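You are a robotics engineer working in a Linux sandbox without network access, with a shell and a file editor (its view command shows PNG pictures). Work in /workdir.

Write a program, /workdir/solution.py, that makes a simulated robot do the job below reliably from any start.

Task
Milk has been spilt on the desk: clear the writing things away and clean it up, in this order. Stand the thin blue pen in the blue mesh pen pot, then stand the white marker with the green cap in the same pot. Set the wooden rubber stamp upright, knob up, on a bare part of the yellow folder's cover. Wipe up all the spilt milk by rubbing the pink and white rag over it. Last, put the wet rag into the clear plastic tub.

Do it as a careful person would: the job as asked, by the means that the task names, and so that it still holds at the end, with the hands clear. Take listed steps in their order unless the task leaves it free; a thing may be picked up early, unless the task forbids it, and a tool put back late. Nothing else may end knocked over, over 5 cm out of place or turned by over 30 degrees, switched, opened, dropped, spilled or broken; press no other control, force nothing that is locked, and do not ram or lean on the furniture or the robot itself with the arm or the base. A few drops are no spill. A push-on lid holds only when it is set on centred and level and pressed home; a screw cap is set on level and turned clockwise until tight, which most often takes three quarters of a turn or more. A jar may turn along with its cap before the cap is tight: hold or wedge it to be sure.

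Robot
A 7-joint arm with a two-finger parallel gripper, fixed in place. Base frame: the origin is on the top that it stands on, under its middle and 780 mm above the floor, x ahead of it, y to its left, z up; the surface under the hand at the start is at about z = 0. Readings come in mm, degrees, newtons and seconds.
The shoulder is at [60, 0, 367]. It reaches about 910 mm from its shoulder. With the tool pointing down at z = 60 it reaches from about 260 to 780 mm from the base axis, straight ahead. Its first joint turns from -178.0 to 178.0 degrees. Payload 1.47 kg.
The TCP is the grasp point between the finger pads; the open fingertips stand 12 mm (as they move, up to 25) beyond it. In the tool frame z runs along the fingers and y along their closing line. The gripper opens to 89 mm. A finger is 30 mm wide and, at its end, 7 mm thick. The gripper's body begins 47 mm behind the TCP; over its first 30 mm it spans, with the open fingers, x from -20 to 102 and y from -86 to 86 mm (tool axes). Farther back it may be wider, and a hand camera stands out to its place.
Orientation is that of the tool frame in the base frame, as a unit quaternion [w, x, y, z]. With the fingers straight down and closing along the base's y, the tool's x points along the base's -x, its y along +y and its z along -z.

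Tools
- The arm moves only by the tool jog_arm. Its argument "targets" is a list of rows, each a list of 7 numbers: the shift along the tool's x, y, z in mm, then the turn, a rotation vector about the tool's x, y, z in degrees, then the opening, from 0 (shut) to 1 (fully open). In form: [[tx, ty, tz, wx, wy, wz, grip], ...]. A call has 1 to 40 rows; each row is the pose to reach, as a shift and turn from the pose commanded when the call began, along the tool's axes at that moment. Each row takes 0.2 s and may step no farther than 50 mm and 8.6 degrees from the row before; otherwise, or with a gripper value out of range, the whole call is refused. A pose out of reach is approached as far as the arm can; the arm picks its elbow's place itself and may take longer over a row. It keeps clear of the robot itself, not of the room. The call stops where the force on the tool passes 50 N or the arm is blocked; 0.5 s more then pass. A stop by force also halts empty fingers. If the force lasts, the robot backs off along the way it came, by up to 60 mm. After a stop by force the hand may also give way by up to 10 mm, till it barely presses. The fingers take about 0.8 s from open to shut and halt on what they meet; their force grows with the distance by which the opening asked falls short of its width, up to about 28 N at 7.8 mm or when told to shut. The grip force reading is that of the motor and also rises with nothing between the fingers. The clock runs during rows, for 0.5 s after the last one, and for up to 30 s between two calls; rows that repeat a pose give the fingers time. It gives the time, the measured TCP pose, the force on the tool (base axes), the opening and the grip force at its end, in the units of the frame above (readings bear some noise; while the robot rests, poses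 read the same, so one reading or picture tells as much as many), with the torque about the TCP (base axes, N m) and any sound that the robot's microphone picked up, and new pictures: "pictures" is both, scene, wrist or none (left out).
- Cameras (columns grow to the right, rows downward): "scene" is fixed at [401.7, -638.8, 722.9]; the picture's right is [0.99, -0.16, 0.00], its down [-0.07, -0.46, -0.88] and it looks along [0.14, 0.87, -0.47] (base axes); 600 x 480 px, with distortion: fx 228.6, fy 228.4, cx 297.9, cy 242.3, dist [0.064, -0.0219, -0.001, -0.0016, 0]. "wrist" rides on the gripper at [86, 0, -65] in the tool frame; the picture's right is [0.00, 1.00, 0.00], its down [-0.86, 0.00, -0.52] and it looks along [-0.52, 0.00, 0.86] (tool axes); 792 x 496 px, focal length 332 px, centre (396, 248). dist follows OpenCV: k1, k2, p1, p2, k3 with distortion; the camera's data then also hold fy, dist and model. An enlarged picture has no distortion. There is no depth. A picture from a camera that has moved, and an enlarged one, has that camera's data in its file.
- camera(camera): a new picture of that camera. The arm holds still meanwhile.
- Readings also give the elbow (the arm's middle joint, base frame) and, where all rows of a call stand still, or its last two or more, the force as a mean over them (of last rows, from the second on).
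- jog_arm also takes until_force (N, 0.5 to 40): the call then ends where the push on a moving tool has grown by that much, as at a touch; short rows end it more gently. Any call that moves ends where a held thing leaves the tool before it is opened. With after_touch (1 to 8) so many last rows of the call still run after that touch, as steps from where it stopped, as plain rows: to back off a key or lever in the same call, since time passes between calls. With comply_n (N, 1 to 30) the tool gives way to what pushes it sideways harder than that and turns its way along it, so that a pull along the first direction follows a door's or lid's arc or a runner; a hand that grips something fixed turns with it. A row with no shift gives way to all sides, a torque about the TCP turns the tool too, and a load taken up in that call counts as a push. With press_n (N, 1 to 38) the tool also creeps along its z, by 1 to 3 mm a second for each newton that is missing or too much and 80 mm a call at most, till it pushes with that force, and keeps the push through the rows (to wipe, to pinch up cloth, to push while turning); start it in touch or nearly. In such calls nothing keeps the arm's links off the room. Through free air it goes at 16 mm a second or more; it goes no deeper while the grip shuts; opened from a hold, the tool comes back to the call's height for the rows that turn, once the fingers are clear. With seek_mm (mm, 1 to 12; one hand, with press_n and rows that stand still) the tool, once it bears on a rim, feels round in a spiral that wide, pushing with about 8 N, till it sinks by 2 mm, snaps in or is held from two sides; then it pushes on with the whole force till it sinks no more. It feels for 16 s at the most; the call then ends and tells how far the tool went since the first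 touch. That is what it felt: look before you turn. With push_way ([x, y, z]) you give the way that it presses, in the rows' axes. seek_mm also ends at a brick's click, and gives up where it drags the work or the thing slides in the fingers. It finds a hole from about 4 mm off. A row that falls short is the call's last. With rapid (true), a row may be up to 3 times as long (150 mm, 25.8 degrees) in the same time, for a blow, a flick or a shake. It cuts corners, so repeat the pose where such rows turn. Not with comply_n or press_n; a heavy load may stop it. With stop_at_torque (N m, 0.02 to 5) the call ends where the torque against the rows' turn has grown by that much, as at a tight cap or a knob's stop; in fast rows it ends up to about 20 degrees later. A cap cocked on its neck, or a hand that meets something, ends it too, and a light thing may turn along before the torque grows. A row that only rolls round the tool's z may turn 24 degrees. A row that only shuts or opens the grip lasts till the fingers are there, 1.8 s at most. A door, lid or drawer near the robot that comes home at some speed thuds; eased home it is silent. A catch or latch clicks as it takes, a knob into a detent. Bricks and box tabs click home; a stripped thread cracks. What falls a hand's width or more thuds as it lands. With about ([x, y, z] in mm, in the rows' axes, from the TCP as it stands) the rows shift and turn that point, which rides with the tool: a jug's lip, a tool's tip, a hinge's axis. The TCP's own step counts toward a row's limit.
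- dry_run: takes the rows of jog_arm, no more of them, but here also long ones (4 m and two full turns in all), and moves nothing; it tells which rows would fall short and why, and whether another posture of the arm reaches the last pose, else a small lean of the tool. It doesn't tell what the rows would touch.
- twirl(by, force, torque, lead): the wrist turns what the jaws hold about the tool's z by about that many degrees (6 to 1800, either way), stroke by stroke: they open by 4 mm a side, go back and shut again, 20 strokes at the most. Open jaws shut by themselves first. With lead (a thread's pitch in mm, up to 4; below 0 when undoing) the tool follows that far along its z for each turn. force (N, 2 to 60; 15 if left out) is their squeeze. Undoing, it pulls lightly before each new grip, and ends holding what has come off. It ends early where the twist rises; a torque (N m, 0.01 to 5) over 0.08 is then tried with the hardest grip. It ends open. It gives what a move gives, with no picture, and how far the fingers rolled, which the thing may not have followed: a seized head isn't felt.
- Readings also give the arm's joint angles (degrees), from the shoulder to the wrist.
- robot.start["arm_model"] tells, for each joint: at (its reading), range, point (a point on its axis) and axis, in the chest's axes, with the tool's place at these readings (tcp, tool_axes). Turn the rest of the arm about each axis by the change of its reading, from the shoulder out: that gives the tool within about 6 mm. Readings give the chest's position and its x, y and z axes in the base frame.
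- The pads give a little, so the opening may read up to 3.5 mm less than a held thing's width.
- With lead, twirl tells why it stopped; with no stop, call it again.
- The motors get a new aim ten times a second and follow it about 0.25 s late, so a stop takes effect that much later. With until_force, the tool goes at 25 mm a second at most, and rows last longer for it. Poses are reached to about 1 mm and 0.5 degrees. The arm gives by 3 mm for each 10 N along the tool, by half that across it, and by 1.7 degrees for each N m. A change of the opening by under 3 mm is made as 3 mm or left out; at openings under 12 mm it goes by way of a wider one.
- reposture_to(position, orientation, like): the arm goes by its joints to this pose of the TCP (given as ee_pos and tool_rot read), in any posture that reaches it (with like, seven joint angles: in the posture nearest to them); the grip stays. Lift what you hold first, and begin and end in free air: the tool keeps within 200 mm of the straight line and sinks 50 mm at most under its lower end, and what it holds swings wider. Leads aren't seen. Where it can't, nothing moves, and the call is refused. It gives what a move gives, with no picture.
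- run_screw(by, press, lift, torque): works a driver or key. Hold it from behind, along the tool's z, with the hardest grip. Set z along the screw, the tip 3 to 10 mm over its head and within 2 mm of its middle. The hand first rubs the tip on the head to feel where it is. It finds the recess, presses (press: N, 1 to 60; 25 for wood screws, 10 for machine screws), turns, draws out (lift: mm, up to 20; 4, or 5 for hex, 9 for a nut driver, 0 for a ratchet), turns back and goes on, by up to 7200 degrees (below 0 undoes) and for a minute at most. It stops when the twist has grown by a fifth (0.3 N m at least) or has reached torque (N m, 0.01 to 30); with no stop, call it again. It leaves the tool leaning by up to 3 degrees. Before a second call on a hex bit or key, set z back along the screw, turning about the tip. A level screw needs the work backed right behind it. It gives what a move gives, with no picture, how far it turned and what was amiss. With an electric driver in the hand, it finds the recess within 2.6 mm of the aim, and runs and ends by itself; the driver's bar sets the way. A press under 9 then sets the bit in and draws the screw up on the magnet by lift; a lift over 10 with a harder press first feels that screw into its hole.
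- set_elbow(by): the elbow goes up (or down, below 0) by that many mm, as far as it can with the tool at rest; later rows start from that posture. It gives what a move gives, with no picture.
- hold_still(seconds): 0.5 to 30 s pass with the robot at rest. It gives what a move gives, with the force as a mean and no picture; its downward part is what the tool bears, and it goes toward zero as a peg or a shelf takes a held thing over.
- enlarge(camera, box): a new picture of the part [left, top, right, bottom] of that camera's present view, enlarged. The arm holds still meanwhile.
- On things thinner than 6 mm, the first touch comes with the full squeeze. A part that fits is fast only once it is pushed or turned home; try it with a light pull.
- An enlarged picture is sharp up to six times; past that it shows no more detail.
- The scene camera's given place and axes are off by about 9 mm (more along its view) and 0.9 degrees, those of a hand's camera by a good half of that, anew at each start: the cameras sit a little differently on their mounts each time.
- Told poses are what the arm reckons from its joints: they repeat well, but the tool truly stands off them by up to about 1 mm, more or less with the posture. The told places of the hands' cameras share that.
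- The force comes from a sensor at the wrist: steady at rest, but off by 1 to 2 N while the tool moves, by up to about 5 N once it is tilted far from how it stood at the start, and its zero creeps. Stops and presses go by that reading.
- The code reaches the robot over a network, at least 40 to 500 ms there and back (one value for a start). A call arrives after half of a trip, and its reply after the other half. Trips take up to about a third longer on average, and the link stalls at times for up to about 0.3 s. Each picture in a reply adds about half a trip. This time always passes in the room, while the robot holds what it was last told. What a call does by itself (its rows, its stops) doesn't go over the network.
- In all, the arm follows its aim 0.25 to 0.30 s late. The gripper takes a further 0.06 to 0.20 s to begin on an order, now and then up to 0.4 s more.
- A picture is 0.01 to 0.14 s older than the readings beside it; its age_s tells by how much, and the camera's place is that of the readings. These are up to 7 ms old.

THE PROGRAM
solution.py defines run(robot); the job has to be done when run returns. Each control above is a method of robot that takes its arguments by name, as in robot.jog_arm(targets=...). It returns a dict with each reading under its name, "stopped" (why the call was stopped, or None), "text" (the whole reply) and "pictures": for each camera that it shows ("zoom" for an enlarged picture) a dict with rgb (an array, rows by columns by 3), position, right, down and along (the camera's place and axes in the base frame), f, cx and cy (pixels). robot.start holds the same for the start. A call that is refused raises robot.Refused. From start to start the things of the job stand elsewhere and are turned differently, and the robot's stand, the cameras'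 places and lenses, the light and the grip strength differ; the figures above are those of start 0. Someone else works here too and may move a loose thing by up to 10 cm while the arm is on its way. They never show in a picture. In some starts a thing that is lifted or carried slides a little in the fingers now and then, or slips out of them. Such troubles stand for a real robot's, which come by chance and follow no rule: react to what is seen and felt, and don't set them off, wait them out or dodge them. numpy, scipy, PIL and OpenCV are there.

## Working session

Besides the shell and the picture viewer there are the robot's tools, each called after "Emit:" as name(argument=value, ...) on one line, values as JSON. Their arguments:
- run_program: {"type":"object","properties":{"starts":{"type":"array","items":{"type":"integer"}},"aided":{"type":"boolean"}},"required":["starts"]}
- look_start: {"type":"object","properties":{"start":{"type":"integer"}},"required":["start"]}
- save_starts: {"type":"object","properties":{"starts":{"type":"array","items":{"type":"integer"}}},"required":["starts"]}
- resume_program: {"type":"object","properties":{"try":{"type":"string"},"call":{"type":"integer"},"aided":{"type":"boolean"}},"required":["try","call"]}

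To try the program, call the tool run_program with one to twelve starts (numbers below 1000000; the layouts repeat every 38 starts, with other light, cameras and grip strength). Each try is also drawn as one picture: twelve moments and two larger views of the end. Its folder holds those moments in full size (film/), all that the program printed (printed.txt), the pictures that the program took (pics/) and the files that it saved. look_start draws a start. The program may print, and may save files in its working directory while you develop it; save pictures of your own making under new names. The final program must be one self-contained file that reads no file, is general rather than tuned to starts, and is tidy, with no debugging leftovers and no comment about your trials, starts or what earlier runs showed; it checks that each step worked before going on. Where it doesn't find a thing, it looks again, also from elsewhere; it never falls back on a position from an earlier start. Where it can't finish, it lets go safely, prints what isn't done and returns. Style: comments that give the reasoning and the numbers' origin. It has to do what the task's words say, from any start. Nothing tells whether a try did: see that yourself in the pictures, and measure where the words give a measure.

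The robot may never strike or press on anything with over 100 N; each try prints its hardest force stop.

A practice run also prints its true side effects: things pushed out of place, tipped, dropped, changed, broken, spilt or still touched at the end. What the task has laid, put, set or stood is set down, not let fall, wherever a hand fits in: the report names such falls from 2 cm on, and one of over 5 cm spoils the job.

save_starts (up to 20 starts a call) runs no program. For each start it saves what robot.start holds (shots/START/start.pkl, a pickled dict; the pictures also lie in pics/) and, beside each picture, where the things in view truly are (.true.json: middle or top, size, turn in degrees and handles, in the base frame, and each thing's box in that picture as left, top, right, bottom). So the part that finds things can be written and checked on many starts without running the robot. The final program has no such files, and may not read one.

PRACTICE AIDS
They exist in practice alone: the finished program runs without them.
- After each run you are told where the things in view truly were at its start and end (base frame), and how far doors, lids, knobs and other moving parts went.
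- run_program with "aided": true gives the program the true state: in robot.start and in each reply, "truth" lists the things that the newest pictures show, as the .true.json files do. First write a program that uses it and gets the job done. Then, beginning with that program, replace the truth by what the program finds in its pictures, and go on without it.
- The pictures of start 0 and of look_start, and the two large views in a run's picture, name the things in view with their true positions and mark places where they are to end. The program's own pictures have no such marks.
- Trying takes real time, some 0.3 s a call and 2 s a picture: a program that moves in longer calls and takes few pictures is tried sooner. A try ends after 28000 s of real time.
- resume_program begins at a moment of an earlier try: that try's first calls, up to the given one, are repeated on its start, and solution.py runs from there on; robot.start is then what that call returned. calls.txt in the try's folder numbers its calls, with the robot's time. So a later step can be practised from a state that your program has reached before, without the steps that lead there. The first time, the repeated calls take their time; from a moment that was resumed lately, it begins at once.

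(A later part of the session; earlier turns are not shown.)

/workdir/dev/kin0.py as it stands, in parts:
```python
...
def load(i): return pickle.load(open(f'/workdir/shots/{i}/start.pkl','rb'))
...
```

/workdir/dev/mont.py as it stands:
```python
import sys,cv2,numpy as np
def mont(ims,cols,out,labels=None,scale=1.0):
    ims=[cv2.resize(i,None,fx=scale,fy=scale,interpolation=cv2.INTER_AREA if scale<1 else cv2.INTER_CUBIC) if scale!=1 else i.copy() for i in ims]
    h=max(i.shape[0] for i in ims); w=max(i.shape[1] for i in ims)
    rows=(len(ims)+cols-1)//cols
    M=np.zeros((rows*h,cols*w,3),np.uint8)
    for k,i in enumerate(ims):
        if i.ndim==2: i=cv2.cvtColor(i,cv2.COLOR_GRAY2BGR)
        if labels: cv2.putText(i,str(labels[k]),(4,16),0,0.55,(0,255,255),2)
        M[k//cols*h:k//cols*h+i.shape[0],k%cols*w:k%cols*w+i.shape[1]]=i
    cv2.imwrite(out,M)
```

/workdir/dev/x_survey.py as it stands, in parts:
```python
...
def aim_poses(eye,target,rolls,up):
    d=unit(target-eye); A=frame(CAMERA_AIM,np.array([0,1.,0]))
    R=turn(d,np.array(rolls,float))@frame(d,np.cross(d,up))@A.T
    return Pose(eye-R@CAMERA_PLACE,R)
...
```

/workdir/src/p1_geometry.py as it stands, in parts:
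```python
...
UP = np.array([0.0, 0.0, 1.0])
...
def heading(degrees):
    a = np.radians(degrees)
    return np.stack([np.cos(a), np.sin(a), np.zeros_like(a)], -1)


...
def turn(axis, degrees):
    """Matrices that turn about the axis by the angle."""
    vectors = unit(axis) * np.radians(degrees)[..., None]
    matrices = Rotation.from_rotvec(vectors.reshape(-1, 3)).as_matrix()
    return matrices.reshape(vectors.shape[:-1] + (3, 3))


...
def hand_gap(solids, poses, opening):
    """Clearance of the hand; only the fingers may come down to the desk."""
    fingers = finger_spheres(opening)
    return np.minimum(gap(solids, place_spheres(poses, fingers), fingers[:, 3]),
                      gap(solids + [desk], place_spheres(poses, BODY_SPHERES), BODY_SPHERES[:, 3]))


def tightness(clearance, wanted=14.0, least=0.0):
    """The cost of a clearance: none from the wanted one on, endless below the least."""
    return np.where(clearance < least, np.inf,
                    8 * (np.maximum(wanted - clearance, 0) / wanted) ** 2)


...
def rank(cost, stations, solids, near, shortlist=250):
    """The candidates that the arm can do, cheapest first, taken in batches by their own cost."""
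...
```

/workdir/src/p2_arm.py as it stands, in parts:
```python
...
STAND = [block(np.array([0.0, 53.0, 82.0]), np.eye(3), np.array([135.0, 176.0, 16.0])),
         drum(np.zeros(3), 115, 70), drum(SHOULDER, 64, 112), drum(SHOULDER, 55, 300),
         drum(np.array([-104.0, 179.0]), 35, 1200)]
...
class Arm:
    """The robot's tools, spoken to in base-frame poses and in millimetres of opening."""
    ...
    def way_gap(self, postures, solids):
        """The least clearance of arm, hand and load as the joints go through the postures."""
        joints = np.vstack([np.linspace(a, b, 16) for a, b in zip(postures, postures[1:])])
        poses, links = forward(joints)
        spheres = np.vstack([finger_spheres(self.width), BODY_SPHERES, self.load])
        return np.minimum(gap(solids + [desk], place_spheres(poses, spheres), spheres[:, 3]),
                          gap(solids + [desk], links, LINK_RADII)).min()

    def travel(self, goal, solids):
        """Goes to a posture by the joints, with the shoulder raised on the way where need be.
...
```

Emit:
run_program(starts=[73,41,40,46,50,56,58,66,45,61,72,59], aided=true)

```text
start 73: the program ran to its end; ended at 19 s after 12 calls; force stops 0; side effects: none; picture: runs/009_start73/film.png
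truly, at the start (base frame, mm): pen middle [697.0, -78.0, 5.0], turned 130.0 degrees; pen pot middle [416.0, -83.0, 49.0], turned 53.0 degrees; marker pen middle [574.0, 94.0, 9.0], turned -44.0 degrees; rubber stamp middle [157.0, -10.0, 39.0], turned 82.0 degrees; yellow folder middle [553.0, 370.0, 25.0], turned 6.0 degrees; pink rag middle [817.0, 219.0, 8.0], its own corners [[751.0, 137.0, 1.0], [873.0, 185.0, 1.0], [892.0, 296.0, 5.0], [740.0, 297.0, 1.0]], 46% lying open; clear tub middle [450.0, 70.0, 30.0], turned 0.0 degrees; computer case middle [275.0, 544.0, 145.0], turned -5.0 degrees; far lead connector middle [351.0, 349.0, 9.0], turned -92.0 degrees; near video lead plug middle [319.0, 337.0, 8.0], turned -98.0 degrees; far lead plug middle [325.0, 429.0, 20.0], turned 150.0 degrees; far power lead middle [304.0, 420.0, 6.0]; small bubble wrap scrap middle [205.0, 315.0, 18.0], its own corners [[190.0, 261.0, 10.0], [258.0, 296.0, 29.0], [219.0, 368.0, 7.0], [152.0, 331.0, 3.0]], 95% lying open; near lead connector middle [232.0, 304.0, 9.0], turned -84.0 degrees; near lead plug middle [267.0, 259.0, 20.0], turned 125.0 degrees; middle paper sheet middle [485.0, 340.0, 26.0], its own corners [[402.0, 222.0, 14.0], [596.0, 248.0, 17.0], [567.0, 458.0, 37.0], [373.0, 431.0, 35.0]], 100% lying open
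truly, at the end (base frame, mm): pen middle [697.0, -78.0, 5.0], turned 130.0 degrees; pen pot middle [416.0, -83.0, 49.0], turned 53.0 degrees; marker pen middle [574.0, 94.0, 9.0], turned -44.0 degrees; rubber stamp middle [157.0, -10.0, 39.0], turned 82.0 degrees; yellow folder middle [553.0, 370.0, 25.0], turned 6.0 degrees; pink rag middle [817.0, 219.0, 8.0], its own corners [[751.0, 137.0, 1.0], [873.0, 185.0, 1.0], [892.0, 296.0, 5.0], [740.0, 297.0, 1.0]], 46% lying open; clear tub middle [450.0, 70.0, 30.0], turned 0.0 degrees; near power lead middle [246.0, 236.0, 6.0]; crumpled plastic bag middle [262.0, 246.0, 4.0], its own corners [[159.0, 159.0, 7.0], [348.0, 169.0, 0.0], [366.0, 330.0, 1.0], [166.0, 328.0, 0.0]], 80% lying open; near lead plug middle [267.0, 259.0, 20.0], turned 125.0 degrees; near lead connector middle [232.0, 304.0, 9.0], turned -84.0 degrees; small bubble wrap scrap middle [205.0, 315.0, 18.0], its own corners [[190.0, 261.0, 10.0], [258.0, 296.0, 29.0], [219.0, 368.0, 7.0], [152.0, 331.0, 3.0]], 95% lying open; near video lead plug middle [319.0, 337.0, 8.0], turned -98.0 degrees; video lead middle [446.0, 307.0, 4.0]; far lead connector middle [351.0, 349.0, 9.0], turned -92.0 degrees; top paper sheet middle [485.0, 339.0, 26.0], its own corners [[399.0, 224.0, 14.0], [594.0, 244.0, 16.0], [572.0, 454.0, 37.0], [377.0, 433.0, 35.0]], 100% lying open
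truly, parts that move: lower blue folder cover turns from 0 (shut) to 178 (open) degrees: -0 at the start, -0 to -0 on the way, -0 at the end; upper blue folder cover turns from 0 (shut) to 178 (open) degrees: -0 at the start, -0 to -0 on the way, -0 at the end; yellow folder cover turns from 0 (shut) to 178 (open) degrees: -0 at the start, -0 to -0 on the way, -0 at the end

start 41: the program ran to its end; ended at 14 s after 10 calls; force stops 0; side effects: none; picture: runs/009_start41/film.png
truly, at the start (base frame, mm): pen middle [455.0, -582.0, 5.0], turned 124.0 degrees; pen pot middle [405.0, -429.0, 49.0], turned -155.0 degrees; marker pen middle [477.0, -357.0, 9.0], turned -22.0 degrees; rubber stamp middle [81.0, -177.0, 39.0], turned -45.0 degrees; yellow folder middle [653.0, -129.0, 25.0], turned -39.0 degrees; pink rag middle [732.0, -422.0, 8.0], its own corners [[628.0, -434.0, 1.0], [748.0, -486.0, 1.0], [840.0, -421.0, 5.0], [733.0, -313.0, 1.0]], 46% lying open; clear tub middle [205.0, -266.0, 30.0], turned -69.0 degrees; top paper sheet middle [583.0, -104.0, 26.0], its own corners [[440.0, -124.0, 14.0], [593.0, -247.0, 16.0], [725.0, -83.0, 37.0], [573.0, 40.0, 35.0]], 100% lying open; middle paper sheet middle [583.0, -102.0, 26.0], its own corners [[441.0, -127.0, 14.0], [597.0, -245.0, 17.0], [725.0, -77.0, 37.0], [569.0, 41.0, 35.0]], 100% lying open; bottom paper sheet middle [583.0, -105.0, 25.0], its own corners [[440.0, -120.0, 14.0], [588.0, -249.0, 15.0], [726.0, -90.0, 36.0], [579.0, 39.0, 35.0]], 100% lying open; video lead middle [533.0, -98.0, 4.0]; near lead plug middle [372.0, -6.0, 20.0], turned 80.0 degrees; near video lead plug middle [464.0, 13.0, 8.0], turned -143.0 degrees; far lead connector middle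 [495.0, -2.0, 9.0], turned -137.0 degrees; crumpled plastic bag middle [359.0, -11.0, 4.0], its own corners [[225.0, 0.0, 7.0], [365.0, -126.0, 0.0], [492.0, -26.0, 1.0], [350.0, 114.0, 0.0]], 80% lying open; near power lead middle [341.0, -7.0, 6.0]
truly, at the end (base frame, mm): pen middle [455.0, -582.0, 5.0], turned 124.0 degrees; pen pot middle [405.0, -429.0, 49.0], turned -155.0 degrees; marker pen middle [477.0, -357.0, 9.0], turned -22.0 degrees; rubber stamp middle [81.0, -177.0, 39.0], turned -45.0 degrees; yellow folder middle [653.0, -129.0, 25.0], turned -39.0 degrees; pink rag middle [732.0, -422.0, 8.0], its own corners [[628.0, -434.0, 1.0], [748.0, -486.0, 1.0], [840.0, -421.0, 5.0], [733.0, -313.0, 1.0]], 46% lying open; clear tub middle [205.0, -266.0, 30.0], turned -69.0 degrees; near power lead middle [341.0, -7.0, 6.0]; crumpled plastic bag middle [359.0, -11.0, 4.0], its own corners [[225.0, 0.0, 7.0], [365.0, -126.0, 0.0], [492.0, -26.0, 1.0], [350.0, 114.0, 0.0]], 80% lying open
truly, parts that move: lower blue folder cover turns from 0 (shut) to 178 (open) degrees: -0 at the start, -0 to -0 on the way, -0 at the end; upper blue folder cover turns from 0 (shut) to 178 (open) degrees: -0 at the start, -0 to -0 on the way, -0 at the end; yellow folder cover turns from 0 (shut) to 178 (open) degrees: -0 at the start, -0 to -0 on the way, -0 at the end

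start 40: the program ran to its end; ended at 21 s after 12 calls; force stops 0; side effects: none; picture: runs/009_start40/film.png
truly, at the start (base frame, mm): pen middle [634.0, -106.0, 5.0], turned -22.0 degrees; pen pot middle [580.0, 38.0, 49.0], turned 176.0 degrees; marker pen middle [665.0, 96.0, 9.0], turned 85.0 degrees; rubber stamp middle [162.0, 88.0, 39.0], turned 162.0 degrees; yellow folder middle [553.0, 370.0, 25.0], turned 6.0 degrees; pink rag middle [817.0, 219.0, 8.0], its own corners [[751.0, 137.0, 1.0], [873.0, 185.0, 1.0], [892.0, 296.0, 5.0], [740.0, 297.0, 1.0]], 46% lying open; clear tub middle [316.0, 43.0, 30.0], turned 1.0 degrees; top paper sheet middle [485.0, 339.0, 26.0], its own corners [[399.0, 224.0, 14.0], [594.0, 244.0, 16.0], [572.0, 454.0, 37.0], [377.0, 433.0, 35.0]], 100% lying open; middle paper sheet middle [485.0, 340.0, 26.0], its own corners [[402.0, 222.0, 14.0], [596.0, 248.0, 17.0], [567.0, 458.0, 37.0], [373.0, 431.0, 35.0]], 100% lying open; bottom paper sheet middle [487.0, 338.0, 25.0], its own corners [[396.0, 226.0, 14.0], [592.0, 239.0, 15.0], [578.0, 450.0, 36.0], [382.0, 436.0, 35.0]], 100% lying open; video lead middle [446.0, 307.0, 4.0]; near lead plug middle [267.0, 259.0, 20.0], turned 125.0 degrees; near video lead plug middle [319.0, 337.0, 8.0], turned -98.0 degrees; far lead connector middle [351.0, 349.0, 9.0], turned -92.0 degrees; crumpled plastic bag middle [262.0, 246.0, 4.0], its own corners [[159.0, 159.0, 7.0], [348.0, 169.0, 0.0], [366.0, 330.0, 1.0], [166.0, 328.0, 0.0]], 80% lying open; upper blue folder cover middle [555.0, 339.0, 21.0], turned to -0.0 degrees (shut 0.0, open 178.0)
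truly, at the end (base frame, mm): pen middle [634.0, -106.0, 5.0], turned -22.0 degrees; pen pot middle [580.0, 38.0, 49.0], turned 176.0 degrees; marker pen middle [665.0, 96.0, 9.0], turned 85.0 degrees; rubber stamp middle [162.0, 88.0, 39.0], turned 162.0 degrees; yellow folder middle [553.0, 370.0, 25.0], turned 6.0 degrees; pink rag middle [817.0, 219.0, 8.0], its own corners [[751.0, 137.0, 1.0], [873.0, 185.0, 1.0], [892.0, 296.0, 5.0], [740.0, 297.0, 1.0]], 46% lying open; clear tub middle [316.0, 43.0, 30.0], turned 1.0 degrees; near power lead middle [246.0, 236.0, 6.0]; crumpled plastic bag middle [262.0, 246.0, 4.0], its own corners [[159.0, 159.0, 7.0], [348.0, 169.0, 0.0], [366.0, 330.0, 1.0], [166.0, 328.0, 0.0]], 80% lying open; near lead plug middle [267.0, 259.0, 20.0], turned 125.0 degrees; near lead connector middle [232.0, 304.0, 9.0], turned -84.0 degrees; small bubble wrap scrap middle [205.0, 315.0, 18.0], its own corners [[190.0, 261.0, 10.0], [258.0, 296.0, 29.0], [219.0, 368.0, 7.0], [152.0, 331.0, 3.0]], 95% lying open; near video lead plug middle [319.0, 337.0, 8.0], turned -98.0 degrees; video lead middle [446.0, 307.0, 4.0]; far lead connector middle [351.0, 349.0, 9.0], turned -92.0 degrees; top paper sheet middle [485.0, 339.0, 26.0], its own corners [[399.0, 224.0, 14.0], [594.0, 244.0, 16.0], [572.0, 454.0, 37.0], [377.0, 433.0, 35.0]], 100% lying open
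truly, parts that move: upper blue folder cover turns from 0 (shut) to 178 (open) degrees: -0 at the start, -0 to -0 on the way, -0 at the end; lower blue folder cover turns from 0 (shut) to 178 (open) degrees: -0 at the start, -0 to -0 on the way, -0 at the end; yellow folder cover turns from 0 (shut) to 178 (open) degrees: -0 at the start, -0 to -0 on the way, -0 at the end

start 46: the program ran to its end; ended at 18 s after 12 calls; force stops 0; side effects: none; picture: runs/009_start46/film.png
truly, at the start (base frame, mm): pen middle [665.0, -95.0, 5.0], turned 0.0 degrees; pen pot middle [567.0, -13.0, 49.0], turned 10.0 degrees; marker pen middle [639.0, 17.0, 9.0], turned 92.0 degrees; rubber stamp middle [175.0, 91.0, 39.0], turned -118.0 degrees; yellow folder middle [553.0, 370.0, 25.0], turned 6.0 degrees; pink rag middle [817.0, 219.0, 8.0], its own corners [[751.0, 137.0, 1.0], [873.0, 185.0, 1.0], [892.0, 296.0, 5.0], [740.0, 297.0, 1.0]], 46% lying open; clear tub middle [450.0, 70.0, 30.0], turned 0.0 degrees; computer case middle [275.0, 544.0, 145.0], turned -5.0 degrees; small bubble wrap scrap middle [205.0, 315.0, 18.0], its own corners [[190.0, 261.0, 10.0], [258.0, 296.0, 29.0], [219.0, 368.0, 7.0], [152.0, 331.0, 3.0]], 95% lying open; near lead connector middle [232.0, 304.0, 9.0], turned -84.0 degrees; near video lead plug middle [319.0, 337.0, 8.0], turned -98.0 degrees; near lead plug middle [267.0, 259.0, 20.0], turned 125.0 degrees; far lead connector middle [351.0, 349.0, 9.0], turned -92.0 degrees; far power lead middle [304.0, 420.0, 6.0]; far video lead plug middle [167.0, 365.0, 7.0], turned 68.0 degrees; far lead plug middle [325.0, 429.0, 20.0], turned 150.0 degrees
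truly, at the end (base frame, mm): pen middle [665.0, -95.0, 5.0], turned 0.0 degrees; pen pot middle [567.0, -13.0, 49.0], turned 10.0 degrees; marker pen middle [639.0, 17.0, 9.0], turned 92.0 degrees; rubber stamp middle [175.0, 91.0, 39.0], turned -118.0 degrees; yellow folder middle [553.0, 370.0, 25.0], turned 6.0 degrees; pink rag middle [817.0, 219.0, 8.0], its own corners [[751.0, 137.0, 1.0], [873.0, 185.0, 1.0], [892.0, 296.0, 5.0], [740.0, 297.0, 1.0]], 46% lying open; clear tub middle [450.0, 70.0, 30.0], turned 0.0 degrees; near power lead middle [246.0, 236.0, 6.0]; crumpled plastic bag middle [262.0, 246.0, 4.0], its own corners [[159.0, 159.0, 7.0], [348.0, 169.0, 0.0], [366.0, 330.0, 1.0], [166.0, 328.0, 0.0]], 80% lying open; near lead plug middle [267.0, 259.0, 20.0], turned 125.0 degrees; near lead connector middle [232.0, 304.0, 9.0], turned -84.0 degrees; small bubble wrap scrap middle [205.0, 315.0, 18.0], its own corners [[190.0, 261.0, 10.0], [258.0, 296.0, 29.0], [219.0, 368.0, 7.0], [152.0, 331.0, 3.0]], 95% lying open; near video lead plug middle [319.0, 337.0, 8.0], turned -98.0 degrees; video lead middle [446.0, 307.0, 4.0]; far lead connector middle [351.0, 349.0, 9.0], turned -92.0 degrees; top paper sheet middle [485.0, 339.0, 26.0], its own corners [[399.0, 224.0, 14.0], [594.0, 244.0, 16.0], [572.0, 454.0, 37.0], [377.0, 433.0, 35.0]], 100% lying open
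truly, parts that move: lower blue folder cover turns from 0 (shut) to 178 (open) degrees: -0 at the start, -0 to -0 on the way, -0 at the end; upper blue folder cover turns from 0 (shut) to 178 (open) degrees: -0 at the start, -0 to -0 on the way, -0 at the end; yellow folder cover turns from 0 (shut) to 178 (open) degrees: -0 at the start, -0 to -0 on the way, -0 at the end

start 50: the program ran to its end; ended at 17 s after 11 calls; force stops 0; side effects: none; picture: runs/009_start50/film.png
truly, at the start (base frame, mm): pen middle [843.0, -79.0, 5.0], turned 14.0 degrees; pen pot middle [679.0, 15.0, 49.0], turned -65.0 degrees; marker pen middle [656.0, 133.0, 9.0], turned -150.0 degrees; rubber stamp middle [376.0, 13.0, 39.0], turned 99.0 degrees; yellow folder middle [603.0, 370.0, 25.0], turned 6.0 degrees; pink rag middle [867.0, 219.0, 8.0], its own corners [[801.0, 137.0, 1.0], [923.0, 185.0, 1.0], [942.0, 296.0, 5.0], [790.0, 297.0, 1.0]], 46% lying open; clear tub middle [500.0, 70.0, 30.0], turned 0.0 degrees
truly, at the end (base frame, mm): pen middle [843.0, -79.0, 5.0], turned 14.0 degrees; pen pot middle [679.0, 15.0, 49.0], turned -65.0 degrees; marker pen middle [656.0, 133.0, 9.0], turned -150.0 degrees; rubber stamp middle [376.0, 13.0, 39.0], turned 99.0 degrees; yellow folder middle [603.0, 370.0, 25.0], turned 6.0 degrees; pink rag middle [867.0, 219.0, 8.0], its own corners [[801.0, 137.0, 1.0], [923.0, 185.0, 1.0], [942.0, 296.0, 5.0], [790.0, 297.0, 1.0]], 46% lying open; clear tub middle [500.0, 70.0, 30.0], turned 0.0 degrees; near power lead middle [296.0, 236.0, 6.0]; crumpled plastic bag middle [312.0, 246.0, 4.0], its own corners [[209.0, 159.0, 7.0], [398.0, 169.0, 0.0], [416.0, 330.0, 1.0], [216.0, 328.0,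 0.0]], 80% lying open; near lead plug middle [317.0, 259.0, 20.0], turned 125.0 degrees; near lead connector middle [282.0, 304.0, 9.0], turned -84.0 degrees; small bubble wrap scrap middle [255.0, 315.0, 18.0], its own corners [[240.0, 261.0, 10.0], [308.0, 296.0, 29.0], [269.0, 368.0, 7.0], [202.0, 331.0, 3.0]], 95% lying open; near video lead plug middle [369.0, 337.0, 8.0], turned -98.0 degrees; video lead middle [496.0, 307.0, 4.0]; far lead connector middle [401.0, 349.0, 9.0], turned -92.0 degrees; far video lead plug middle [217.0, 365.0, 7.0], turned 68.0 degrees
truly, parts that move: lower blue folder cover turns from 0 (shut) to 178 (open) degrees: -0 at the start, -0 to -0 on the way, -0 at the end; upper blue folder cover turns from 0 (shut) to 178 (open) degrees: -0 at the start, -0 to -0 on the way, -0 at the end; yellow folder cover turns from 0 (shut) to 178 (open) degrees: -0 at the start, -0 to -0 on the way, -0 at the end

start 56: the program ran to its end; ended at 21 s after 12 calls; force stops 0; side effects: none; picture: runs/009_start56/film.png
truly, at the start (base frame, mm): pen middle [684.0, -102.0, 5.0], turned 159.0 degrees; pen pot middle [488.0, -84.0, 49.0], turned -126.0 degrees; marker pen middle [593.0, 86.0, 9.0], turned 95.0 degrees; rubber stamp middle [197.0, -19.0, 39.0], turned 115.0 degrees; yellow folder middle [603.0, 370.0, 25.0], turned 6.0 degrees; pink rag middle [867.0, 219.0, 8.0], its own corners [[801.0, 137.0, 1.0], [923.0, 185.0, 1.0], [942.0, 296.0, 5.0], [790.0, 297.0, 1.0]], 46% lying open; clear tub middle [500.0, 70.0, 30.0], turned 0.0 degrees; computer case middle [325.0, 544.0, 145.0], turned -5.0 degrees; far lead connector middle [401.0, 349.0, 9.0], turned -92.0 degrees; near video lead plug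 middle [369.0, 337.0, 8.0], turned -98.0 degrees; far lead plug middle [375.0, 429.0, 20.0], turned 150.0 degrees; far power lead middle [354.0, 420.0, 6.0]; middle paper sheet middle [535.0, 340.0, 26.0], its own corners [[452.0, 222.0, 14.0], [646.0, 248.0, 17.0], [617.0, 458.0, 37.0], [423.0, 431.0, 35.0]], 100% lying open; top paper sheet middle [535.0, 339.0, 26.0], its own corners [[449.0, 224.0, 14.0], [644.0, 244.0, 16.0], [622.0, 454.0, 37.0], [427.0, 433.0, 35.0]], 100% lying open; bottom paper sheet middle [537.0, 338.0, 25.0], its own corners [[446.0, 226.0, 14.0], [642.0, 239.0, 15.0], [628.0, 450.0, 36.0], [432.0, 436.0, 35.0]], 100% lying open; small bubble wrap scrap middle [255.0, 315.0, 18.0], its own corners [[240.0, 261.0, 10.0], [308.0, 296.0, 29.0], [269.0, 368.0, 7.0], [202.0, 331.0, 3.0]], 95% lying open
truly, at the end (base frame, mm): pen middle [684.0, -102.0, 5.0], turned 159.0 degrees; pen pot middle [488.0, -84.0, 49.0], turned -126.0 degrees; marker pen middle [593.0, 86.0, 9.0], turned 95.0 degrees; rubber stamp middle [197.0, -19.0, 39.0], turned 115.0 degrees; yellow folder middle [603.0, 370.0, 25.0], turned 6.0 degrees; pink rag middle [867.0, 219.0, 8.0], its own corners [[801.0, 137.0, 1.0], [923.0, 185.0, 1.0], [942.0, 296.0, 5.0], [790.0, 297.0, 1.0]], 46% lying open; clear tub middle [500.0, 70.0, 30.0], turned 0.0 degrees; near power lead middle [296.0, 236.0, 6.0]; crumpled plastic bag middle [312.0, 246.0, 4.0], its own corners [[209.0, 159.0, 7.0], [398.0, 169.0, 0.0], [416.0, 330.0, 1.0], [216.0, 328.0, 0.0]], 80% lying open; near lead plug middle [317.0, 259.0, 20.0], turned 125.0 degrees; near lead connector middle [282.0, 304.0, 9.0], turned -84.0 degrees; small bubble wrap scrap middle [255.0, 315.0, 18.0], its own corners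 [[240.0, 261.0, 10.0], [308.0, 296.0, 29.0], [269.0, 368.0, 7.0], [202.0, 331.0, 3.0]], 95% lying open; near video lead plug middle [369.0, 337.0, 8.0], turned -98.0 degrees; video lead middle [496.0, 307.0, 4.0]; far lead connector middle [401.0, 349.0, 9.0], turned -92.0 degrees; far video lead plug middle [217.0, 365.0, 7.0], turned 68.0 degrees
truly, parts that move: lower blue folder cover turns from 0 (shut) to 178 (open) degrees: -0 at the start, -0 to -0 on the way, -0 at the end; upper blue folder cover turns from 0 (shut) to 178 (open) degrees: -0 at the start, -0 to -0 on the way, -0 at the end; yellow folder cover turns from 0 (shut) to 178 (open) degrees: -0 at the start, -0 to -0 on the way, -0 at the end

start 58: the program ran to its end; ended at 24 s after 12 calls; force stops 0; side effects: none; picture: runs/009_start58/film.png
truly, at the start (base frame, mm): pen middle [821.0, -83.0, 5.0], turned 67.0 degrees; pen pot middle [623.0, 21.0, 49.0], turned -15.0 degrees; marker pen middle [605.0, 95.0, 9.0], turned 0.0 degrees; rubber stamp middle [353.0, -74.0, 39.0], turned 24.0 degrees; yellow folder middle [553.0, 370.0, 25.0], turned 6.0 degrees; pink rag middle [817.0, 219.0, 8.0], its own corners [[751.0, 137.0, 1.0], [873.0, 185.0, 1.0], [892.0, 296.0, 5.0], [740.0, 297.0, 1.0]], 46% lying open; clear tub middle [450.0, 70.0, 30.0], turned 0.0 degrees; computer case middle [275.0, 544.0, 145.0], turned -5.0 degrees; top paper sheet middle [485.0, 339.0, 26.0], its own corners [[399.0, 224.0, 14.0], [594.0, 244.0, 16.0], [572.0, 454.0, 37.0], [377.0, 433.0, 35.0]], 100% lying open; middle paper sheet middle [485.0, 340.0, 26.0], its own corners [[402.0, 222.0, 14.0], [596.0, 248.0, 17.0], [567.0, 458.0, 37.0], [373.0, 431.0, 35.0]],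 100% lying open; bottom paper sheet middle [487.0, 338.0, 25.0], its own corners [[396.0, 226.0, 14.0], [592.0, 239.0, 15.0], [578.0, 450.0, 36.0], [382.0, 436.0, 35.0]], 100% lying open; far lead connector middle [351.0, 349.0, 9.0], turned -92.0 degrees; video lead middle [446.0, 307.0, 4.0]; yellow folder cover middle [553.0, 371.0, 27.0], turned to -0.0 degrees (shut 0.0, open 178.0); near video lead plug middle [319.0, 337.0, 8.0], turned -98.0 degrees; upper blue folder cover middle [555.0, 339.0, 21.0], turned to -0.0 degrees (shut 0.0, open 178.0)
truly, at the end (base frame, mm): pen middle [821.0, -83.0, 5.0], turned 67.0 degrees; pen pot middle [623.0, 21.0, 49.0], turned -15.0 degrees; marker pen middle [605.0, 95.0, 9.0], turned 0.0 degrees; rubber stamp middle [353.0, -74.0, 39.0], turned 24.0 degrees; yellow folder middle [553.0, 370.0, 25.0], turned 6.0 degrees; pink rag middle [817.0, 219.0, 8.0], its own corners [[751.0, 137.0, 1.0], [873.0, 185.0, 1.0], [892.0, 296.0, 5.0], [740.0, 297.0, 1.0]], 46% lying open; clear tub middle [450.0, 70.0, 30.0], turned 0.0 degrees; near power lead middle [246.0, 236.0, 6.0]; crumpled plastic bag middle [262.0, 246.0, 4.0], its own corners [[159.0, 159.0, 7.0], [348.0, 169.0, 0.0], [366.0, 330.0, 1.0], [166.0, 328.0, 0.0]], 80% lying open; near lead plug middle [267.0, 259.0, 20.0], turned 125.0 degrees; near lead connector middle [232.0, 304.0, 9.0], turned -84.0 degrees; small bubble wrap scrap middle [205.0, 315.0, 18.0], its own corners [[190.0, 261.0, 10.0], [258.0, 296.0, 29.0], [219.0, 368.0, 7.0], [152.0, 331.0, 3.0]], 95% lying open; near video lead plug middle [319.0, 337.0, 8.0], turned -98.0 degrees; video lead middle [446.0, 307.0, 4.0]; far lead connector middle [351.0, 349.0, 9.0], turned -92.0 degrees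; top paper sheet middle [485.0, 339.0, 26.0], its own corners [[399.0, 224.0, 14.0], [594.0, 244.0, 16.0], [572.0, 454.0, 37.0], [377.0, 433.0, 35.0]], 100% lying open
truly, parts that move: yellow folder cover turns from 0 (shut) to 178 (open) degrees: -0 at the start, -0 to -0 on the way, -0 at the end; upper blue folder cover turns from 0 (shut) to 178 (open) degrees: -0 at the start, -0 to -0 on the way, -0 at the end; lower blue folder cover turns from 0 (shut) to 178 (open) degrees: -0 at the start, -0 to -0 on the way, -0 at the end

start 66: the program ran to its end; ended at 22 s after 12 calls; force stops 0; side effects: none; picture: runs/009_start66/film.png
truly, at the start (base frame, mm): pen middle [569.0, 435.0, 5.0], turned -153.0 degrees; pen pot middle [405.0, 432.0, 49.0], turned -59.0 degrees; marker pen middle [262.0, 453.0, 9.0], turned -143.0 degrees; rubber stamp middle [163.0, 158.0, 39.0], turned 51.0 degrees; yellow folder middle [129.0, 653.0, 25.0], turned 51.0 degrees; pink rag middle [423.0, 732.0, 8.0], its own corners [[434.0, 628.0, 1.0], [486.0, 748.0, 1.0], [421.0, 840.0, 5.0], [313.0, 733.0, 1.0]], 46% lying open; clear tub middle [281.0, 270.0, 30.0], turned -10.0 degrees
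truly, at the end (base frame, mm): pen middle [569.0, 435.0, 5.0], turned -153.0 degrees; pen pot middle [405.0, 432.0, 49.0], turned -59.0 degrees; marker pen middle [262.0, 453.0, 9.0], turned -143.0 degrees; rubber stamp middle [163.0, 158.0, 39.0], turned 51.0 degrees; yellow folder middle [129.0, 653.0, 25.0], turned 51.0 degrees; pink rag middle [423.0, 732.0, 8.0], its own corners [[434.0, 628.0, 1.0], [486.0, 748.0, 1.0], [421.0, 840.0, 5.0], [313.0, 733.0, 1.0]], 46% lying open; clear tub middle [281.0, 270.0, 30.0], turned -10.0 degrees; near power lead middle [7.0, 341.0, 6.0]; crumpled plastic bag middle [11.0, 359.0, 4.0], its own corners [[0.0, 225.0, 7.0], [127.0, 365.0, 0.0], [26.0, 492.0, 1.0], [-114.0, 350.0, 0.0]], 80% lying open; near lead plug middle [6.0, 372.0, 20.0], turned 170.0 degrees; near lead connector middle [-51.0, 379.0, 9.0], turned -39.0 degrees; small bubble wrap scrap middle [-77.0, 367.0, 18.0], its own corners [[-50.0, 319.0, 10.0], [-27.0, 391.0, 29.0], [-105.0, 415.0, 7.0], [-126.0, 341.0, 3.0]], 95% lying open; near video lead plug middle [-12.0, 464.0, 8.0], turned -53.0 degrees; video lead middle [98.0, 533.0, 4.0]; far lead connector middle [2.0, 495.0, 9.0], turned -47.0 degrees; top paper sheet middle [104.0, 583.0, 26.0], its own corners [[124.0, 440.0, 14.0], [248.0, 593.0, 16.0], [84.0, 725.0, 37.0], [-40.0, 573.0, 35.0]], 100% lying open
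truly, parts that move: lower blue folder cover turns from 0 (shut) to 178 (open) degrees: -0 at the start, -0 to -0 on the way, -0 at the end; upper blue folder cover turns from 0 (shut) to 178 (open) degrees: -0 at the start, -0 to -0 on the way, -0 at the end; yellow folder cover turns from 0 (shut) to 178 (open) degrees: -0 at the start, -0 to -0 on the way, -0 at the end

start 45: the program ran to its end; ended at 16 s after 10 calls; force stops 0; side effects: none; picture: runs/009_start45/film.png
truly, at the start (base frame, mm): pen middle [502.0, -581.0, 5.0], turned -56.0 degrees; pen pot middle [247.0, -371.0, 49.0], turned -14.0 degrees; marker pen middle [546.0, -420.0, 9.0], turned 45.0 degrees; rubber stamp middle [173.0, -73.0, 39.0], turned -152.0 degrees; yellow folder middle [688.0, -164.0, 25.0], turned -39.0 degrees; pink rag middle [768.0, -458.0, 8.0], its own corners [[663.0, -469.0, 1.0], [783.0, -521.0, 1.0], [875.0, -456.0, 5.0], [769.0, -348.0, 1.0]], 46% lying open; clear tub middle [403.0, -304.0, 30.0], turned -45.0 degrees
truly, at the end (base frame, mm): pen middle [502.0, -581.0, 5.0], turned -56.0 degrees; pen pot middle [247.0, -371.0, 49.0], turned -14.0 degrees; marker pen middle [546.0, -420.0, 9.0], turned 45.0 degrees; rubber stamp middle [173.0, -73.0, 39.0], turned -152.0 degrees; yellow folder middle [688.0, -164.0, 25.0], turned -39.0 degrees; pink rag middle [768.0, -458.0, 8.0], its own corners [[663.0, -469.0, 1.0], [783.0, -521.0, 1.0], [875.0, -456.0, 5.0], [769.0, -348.0, 1.0]], 46% lying open; clear tub middle [403.0, -304.0, 30.0], turned -45.0 degrees; near power lead middle [377.0, -42.0, 6.0]; crumpled plastic bag middle [395.0, -46.0, 4.0], its own corners [[261.0, -35.0, 7.0], [401.0, -162.0, 0.0],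 [527.0, -61.0, 1.0], [385.0, 79.0, 0.0]], 80% lying open; near lead plug middle [407.0, -41.0, 20.0], turned 80.0 degrees
truly, parts that move: lower blue folder cover turns from 0 (shut) to 178 (open) degrees: -0 at the start, -0 to -0 on the way, -0 at the end; upper blue folder cover turns from 0 (shut) to 178 (open) degrees: -0 at the start, -0 to -0 on the way, -0 at the end; yellow folder cover turns from 0 (shut) to 178 (open) degrees: -0 at the start, -0 to -0 on the way, -0 at the end

start 61: the program ran to its end; ended at 17 s after 11 calls; force stops 0; side effects: none; picture: runs/009_start61/film.png
truly, at the start (base frame, mm): pen middle [805.0, -41.0, 5.0], turned 162.0 degrees; pen pot middle [641.0, -38.0, 49.0], turned -173.0 degrees; marker pen middle [588.0, 103.0, 9.0], turned -77.0 degrees; rubber stamp middle [174.0, 9.0, 39.0], turned 106.0 degrees; yellow folder middle [553.0, 370.0, 25.0], turned 6.0 degrees; pink rag middle [817.0, 219.0, 8.0], its own corners [[751.0, 137.0, 1.0], [873.0, 185.0, 1.0], [892.0, 296.0, 5.0], [740.0, 297.0, 1.0]], 46% lying open; clear tub middle [339.0, -19.0, 30.0], turned -14.0 degrees
truly, at the end (base frame, mm): pen middle [805.0, -41.0, 5.0], turned 162.0 degrees; pen pot middle [641.0, -38.0, 49.0], turned -173.0 degrees; marker pen middle [588.0, 103.0, 9.0], turned -77.0 degrees; rubber stamp middle [174.0, 9.0, 39.0], turned 106.0 degrees; yellow folder middle [553.0, 370.0, 25.0], turned 6.0 degrees; pink rag middle [817.0, 219.0, 8.0], its own corners [[751.0, 137.0, 1.0], [873.0, 185.0, 1.0], [892.0, 296.0, 5.0], [740.0, 297.0, 1.0]], 46% lying open; clear tub middle [339.0, -19.0, 30.0], turned -14.0 degrees; near power lead middle [246.0, 236.0, 6.0]; crumpled plastic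 bag middle [262.0, 246.0, 4.0], its own corners [[159.0, 159.0, 7.0], [348.0, 169.0, 0.0], [366.0, 330.0, 1.0], [166.0, 328.0, 0.0]], 80% lying open; near lead plug middle [267.0, 259.0, 20.0], turned 125.0 degrees; near lead connector middle [232.0, 304.0, 9.0], turned -84.0 degrees; small bubble wrap scrap middle [205.0, 315.0, 18.0], its own corners [[190.0, 261.0, 10.0], [258.0, 296.0, 29.0], [219.0, 368.0, 7.0], [152.0, 331.0, 3.0]], 95% lying open; near video lead plug middle [319.0, 337.0, 8.0], turned -98.0 degrees; video lead middle [446.0, 307.0, 4.0]; far lead connector middle [351.0, 349.0, 9.0], turned -92.0 degrees; top paper sheet middle [485.0, 339.0, 26.0], its own corners [[399.0, 224.0, 14.0], [594.0, 244.0, 16.0], [572.0, 454.0, 37.0], [377.0, 433.0, 35.0]], 100% lying open
truly, parts that move: lower blue folder cover turns from 0 (shut) to 178 (open) degrees: -0 at the start, -0 to -0 on the way, -0 at the end; upper blue folder cover turns from 0 (shut) to 178 (open) degrees: -0 at the start, -0 to -0 on the way, -0 at the end; yellow folder cover turns from 0 (shut) to 178 (open) degrees: -0 at the start, -0 to -0 on the way, -0 at the end

start 72: the program ran to its end; ended at 21 s after 11 calls; force stops 0; side effects: none; picture: runs/009_start72/film.png
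truly, at the start (base frame, mm): pen middle [687.0, -113.0, 5.0], turned -165.0 degrees; pen pot middle [395.0, -82.0, 49.0], turned 61.0 degrees; marker pen middle [654.0, -43.0, 9.0], turned 14.0 degrees; rubber stamp middle [295.0, -47.0, 39.0], turned -102.0 degrees; yellow folder middle [503.0, 370.0, 25.0], turned 6.0 degrees; pink rag middle [767.0, 219.0, 8.0], its own corners [[701.0, 137.0, 1.0], [823.0, 185.0, 1.0], [842.0, 296.0, 5.0], [690.0, 297.0, 1.0]], 46% lying open; clear tub middle [400.0, 70.0, 30.0], turned 0.0 degrees
truly, at the end (base frame, mm): pen middle [687.0, -113.0, 5.0], turned -165.0 degrees; pen pot middle [395.0, -82.0, 49.0], turned 61.0 degrees; marker pen middle [654.0, -43.0, 9.0], turned 14.0 degrees; rubber stamp middle [295.0, -47.0, 39.0], turned -102.0 degrees; yellow folder middle [503.0, 370.0, 25.0], turned 6.0 degrees; pink rag middle [767.0, 219.0, 8.0], its own corners [[701.0, 137.0, 1.0], [823.0, 185.0, 1.0], [842.0, 296.0, 5.0], [690.0, 297.0, 1.0]], 46% lying open; clear tub middle [400.0, 70.0, 30.0], turned 0.0 degrees; near power lead middle [196.0, 236.0, 6.0]; near lead plug middle [217.0, 259.0, 20.0], turned 125.0 degrees; crumpled plastic bag middle [212.0, 246.0, 4.0], its own corners [[109.0, 159.0, 7.0], [298.0, 169.0, 0.0], [316.0, 330.0, 1.0], [116.0, 328.0, 0.0]], 80% lying open; video lead middle [396.0, 307.0, 4.0]; near video lead plug middle [269.0, 337.0, 8.0], turned -98.0 degrees; near lead connector middle [182.0, 304.0, 9.0], turned -84.0 degrees; top paper sheet middle [435.0, 339.0, 26.0], its own corners [[349.0, 224.0, 14.0], [544.0, 244.0, 16.0], [522.0, 454.0, 37.0], [327.0, 433.0, 35.0]], 100% lying open; bottom paper sheet middle [437.0, 338.0, 25.0], its own corners [[346.0,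 226.0, 14.0], [542.0, 239.0, 15.0], [528.0, 450.0, 36.0], [332.0, 436.0, 35.0]], 100% lying open; middle paper sheet middle [435.0, 340.0, 26.0], its own corners [[352.0, 222.0, 14.0], [546.0, 248.0, 17.0], [517.0, 458.0, 37.0], [323.0, 431.0, 35.0]], 100% lying open
truly, parts that move: lower blue folder cover turns from 0 (shut) to 178 (open) degrees: -0 at the start, -0 to -0 on the way, -0 at the end; upper blue folder cover turns from 0 (shut) to 178 (open) degrees: -0 at the start, -0 to -0 on the way, -0 at the end; down key slides from 0 (shut) to 3 (open) mm: -0 at the start, -0 to -0 on the way, -0 at the end; yellow folder cover turns from 0 (shut) to 178 (open) degrees: -0 at the start, -0 to -0 on the way, -0 at the end; right key slides from 0 (shut) to 3 (open) mm: -0 at the start, -0 to -0 on the way, -0 at the end; up key slides from 0 (shut) to 3 (open) mm: -0 at the start, -0 to -0 on the way, -0 at the end; right ctrl key slides from 0 (shut) to 3 (open) mm: -0 at the start, -0 to -0 on the way, -0 at the end; left key slides from 0 (shut) to 3 (open) mm: -0 at the start, -0 to -0 on the way, -0 at the end

start 59: the program ran to its end; ended at 18 s after 12 calls; force stops 0; side effects: none; picture: runs/009_start59/film.png
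truly, at the start (base frame, mm): pen middle [687.0, -86.0, 5.0], turned -61.0 degrees; pen pot middle [414.0, -69.0, 49.0], turned -1.0 degrees; marker pen middle [492.0, 109.0, 9.0], turned -81.0 degrees; rubber stamp middle [553.0, -38.0, 39.0], turned 49.0 degrees; yellow folder middle [553.0, 370.0, 25.0], turned 6.0 degrees; pink rag middle [817.0, 219.0, 8.0], its own corners [[751.0, 137.0, 1.0], [873.0, 185.0, 1.0], [892.0, 296.0, 5.0], [740.0, 297.0, 1.0]], 46% lying open; clear tub middle [348.0, 74.0, 30.0], turned 89.0 degrees; near lead plug middle [267.0, 259.0, 20.0], turned 125.0 degrees; near power lead middle [246.0, 236.0, 6.0]; crumpled plastic bag middle [262.0, 246.0, 4.0], its own corners [[159.0, 159.0, 7.0], [348.0, 169.0, 0.0], [366.0, 330.0, 1.0], [166.0, 328.0, 0.0]], 80% lying open; video lead middle [446.0, 307.0, 4.0]; top paper sheet middle [485.0, 339.0, 26.0], its own corners [[399.0, 224.0, 14.0], [594.0, 244.0, 16.0], [572.0, 454.0, 37.0], [377.0, 433.0, 35.0]], 100% lying open; bottom paper sheet middle [487.0, 338.0, 25.0], its own corners [[396.0, 226.0, 14.0], [592.0, 239.0, 15.0], [578.0, 450.0, 36.0], [382.0, 436.0, 35.0]], 100% lying open; middle paper sheet middle [485.0, 340.0, 26.0], its own corners [[402.0, 222.0, 14.0], [596.0, 248.0, 17.0], [567.0, 458.0, 37.0], [373.0, 431.0, 35.0]], 100% lying open; near video lead plug middle [319.0, 337.0, 8.0], turned -98.0 degrees; lower blue folder cover middle [562.0, 324.0, 16.0], turned to -0.0 degrees (shut 0.0, open 178.0)
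truly, at the end (base frame, mm): pen middle [687.0, -86.0, 5.0], turned -61.0 degrees; pen pot middle [414.0, -69.0, 49.0], turned -1.0 degrees; marker pen middle [492.0, 109.0, 9.0], turned -81.0 degrees; rubber stamp middle [553.0, -38.0, 39.0], turned 49.0 degrees; yellow folder middle [553.0, 370.0, 25.0], turned 6.0 degrees; pink rag middle [817.0, 219.0, 8.0], its own corners [[751.0, 137.0, 1.0], [873.0, 185.0, 1.0], [892.0, 296.0, 5.0], [740.0, 297.0, 1.0]], 46% lying open; clear tub middle [348.0, 74.0, 30.0], turned 89.0 degrees; near power lead middle [246.0, 236.0, 6.0]; crumpled plastic bag middle [262.0, 246.0, 4.0], its own corners [[159.0, 159.0, 7.0], [348.0, 169.0, 0.0], [366.0, 330.0, 1.0], [166.0, 328.0, 0.0]], 80% lying open; near lead plug middle [267.0, 259.0, 20.0], turned 125.0 degrees; near lead connector middle [232.0, 304.0, 9.0], turned -84.0 degrees; small bubble wrap scrap middle [205.0, 315.0, 18.0], its own corners [[190.0, 261.0, 10.0], [258.0, 296.0, 29.0], [219.0, 368.0, 7.0], [152.0, 331.0, 3.0]], 95% lying open; near video lead plug middle [319.0, 337.0, 8.0], turned -98.0 degrees; video lead middle [446.0, 307.0, 4.0]; far lead connector middle [351.0, 349.0, 9.0], turned -92.0 degrees; top paper sheet middle [485.0, 339.0, 26.0], its own corners [[399.0, 224.0, 14.0], [594.0, 244.0, 16.0], [572.0, 454.0, 37.0], [377.0, 433.0, 35.0]], 100% lying open
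truly, parts that move: lower blue folder cover turns from 0 (shut) to 178 (open) degrees: -0 at the start, -0 to -0 on the way, -0 at the end; upper blue folder cover turns from 0 (shut) to 178 (open) degrees: -0 at the start, -0 to -0 on the way, -0 at the end; yellow folder cover turns from 0 (shut) to 178 (open) degrees: -0 at the start, -0 to -0 on the way, -0 at the end
```

```bash
cd /workdir
python3 - <<'E'
import sys,pickle; sys.path.insert(0,'dev')
from mont import *
T,P=pickle.load(open('runs/009_start45/survey.pkl','rb'))
mont([p['rgb'][:,:,::-1].copy() for p in P[1:]],3,'tmp/a.png',None,0.8)
E
```

```text
(no output)
```

View /workdir/tmp/a.png

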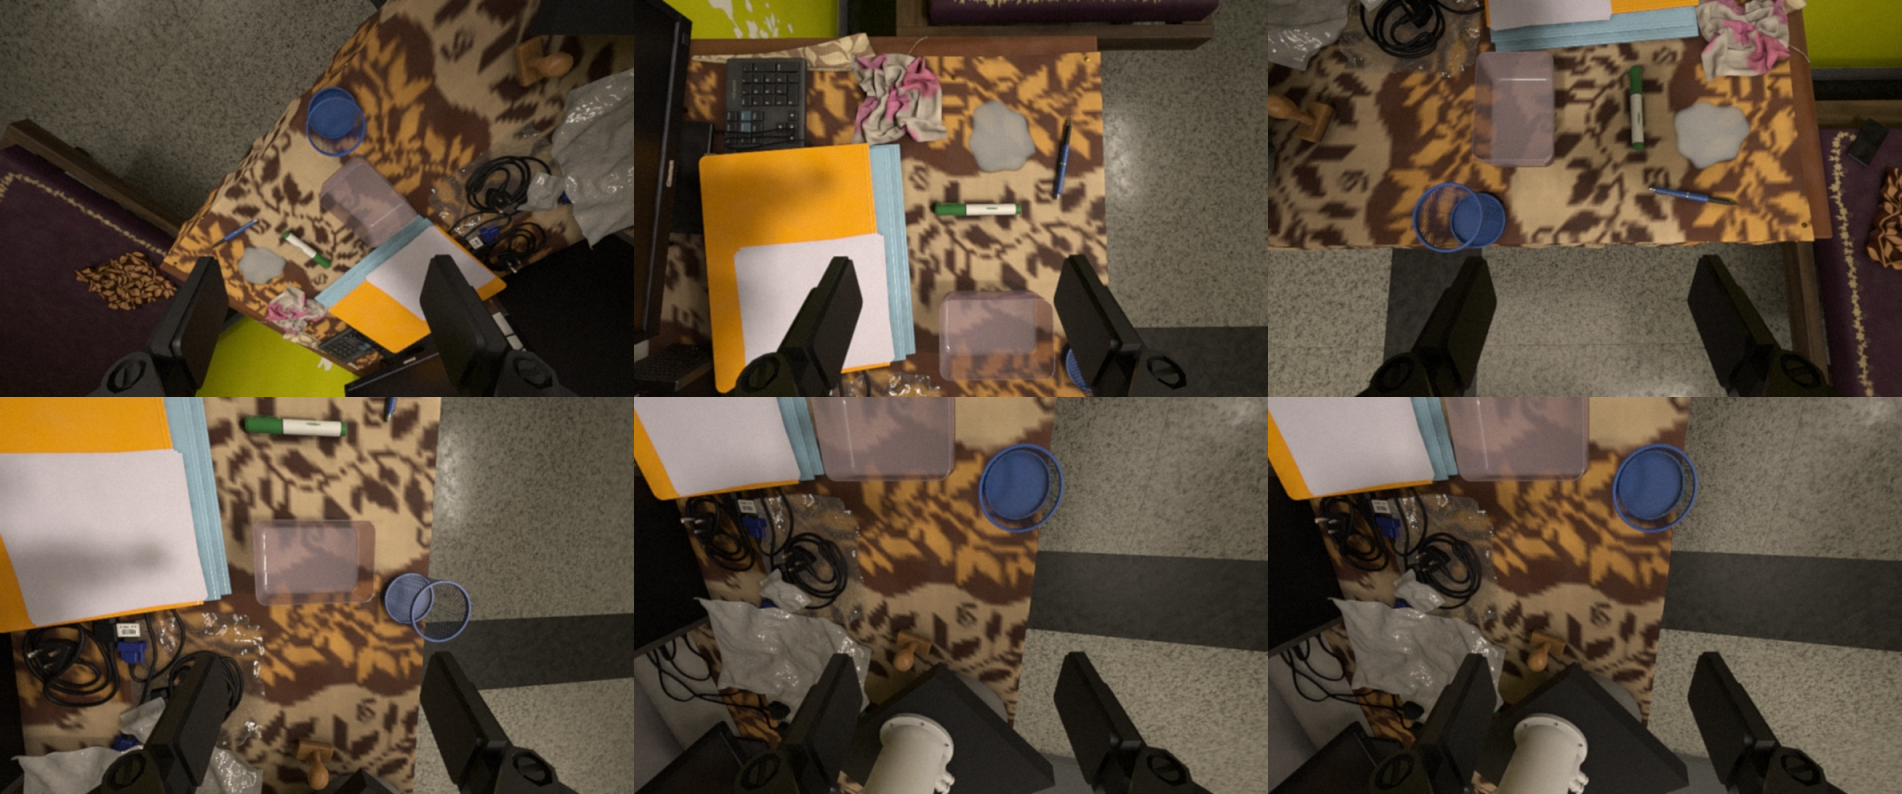

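```bash
cd /workdir; cat runs/009_start45/calls.txt | tr '\n' ';'; cat src/p1_geometry.py src/p2_arm.py dev/x_survey.py > tmp/s.py; python3 - <<'E'
import sys; sys.path.insert(0,'tmp'); sys.path.insert(0,'dev')
from s import *; import kin0
np.set_printoptions(precision=0,suppress=True,linewidth=150)
solids=STAND+[lambda p:p[...,2]-150]
class Rb: pass
for i in (7,3,12,23,34):
    r=Rb(); r.start=kin0.load(i); arm=Arm(r)
    P=aim_poses(np.array([480,0,620.]),np.array([540,0,0.]),[0,-15,15,-30,30],heading(0.))
    o=rank(np.array([0,1,1,3,3.])+tightness(hand_gap(solids,P,88.8),30),[P],solids,arm.joints)
    g=o[0].joints; print(i,arm.joints,g,arm.way_gap([arm.joints,g],solids),arm.way_gap([g,g],solids),arm.way_gap([arm.joints]*2,solids))
Z=turn(UP,-45.)
P=aim_poses(Z@[410,90,360.],Z@[250,20,0.],[0,-15,15,-30,30],heading(-45.))
o=rank(np.array([0,1,1,3,3.])+tightness(hand_gap(solids,P,88.8),30),[P],solids,np.array([-63,-30,0,147,12,65,-23]));print(o[0])
E
```

```text
1 0.2 s camera;2 3.3 s reposture_to;3 3.7 s camera;4 7.8 s reposture_to;5 8.2 s camera;6 12.3 s reposture_to;7 12.7 s camera;8 15.0 s reposture_to;9 15.4 s camera;10 15.9 s camera;7 [-79.  -8.   4. 117.   1.  71. 104.] [  0. -41.   0. 130.   0.  62.   0.] 26.313560424174796 54.44595366451554 129.9037884120861
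3 [-95. -14.   4. 131.   1.  63.  88.] [  0. -41.   0. 130.   0.  62.   0.] 14.037654428018385 54.44595366451554 105.75352174917361
12 [-50. -15.  24. 117.   6.  77. 152.] [  0. -41.   0. 130.   0.  62.   0.] 27.040838957855698 54.44595366451554 91.54421431230699
23 [  65.  -38.  -37.  129.  -22.   84. -143.] [  0. -41.   0. 130.   0.  62.   0.] 54.44595366451554 54.44595366451554 226.20146721387107
34 [  66.  -39.  -35.  130.  -22.   84. -140.] [  0. -41.   0. 130.   0.  62.   0.] 54.44595366451554 54.44595366451554 231.1959571960058
Option(cost=np.float64(0.6040016228598288), index=np.int64(0), joints=array([  6., -39., -31., 151., -30.,  73.,  38.]))
```

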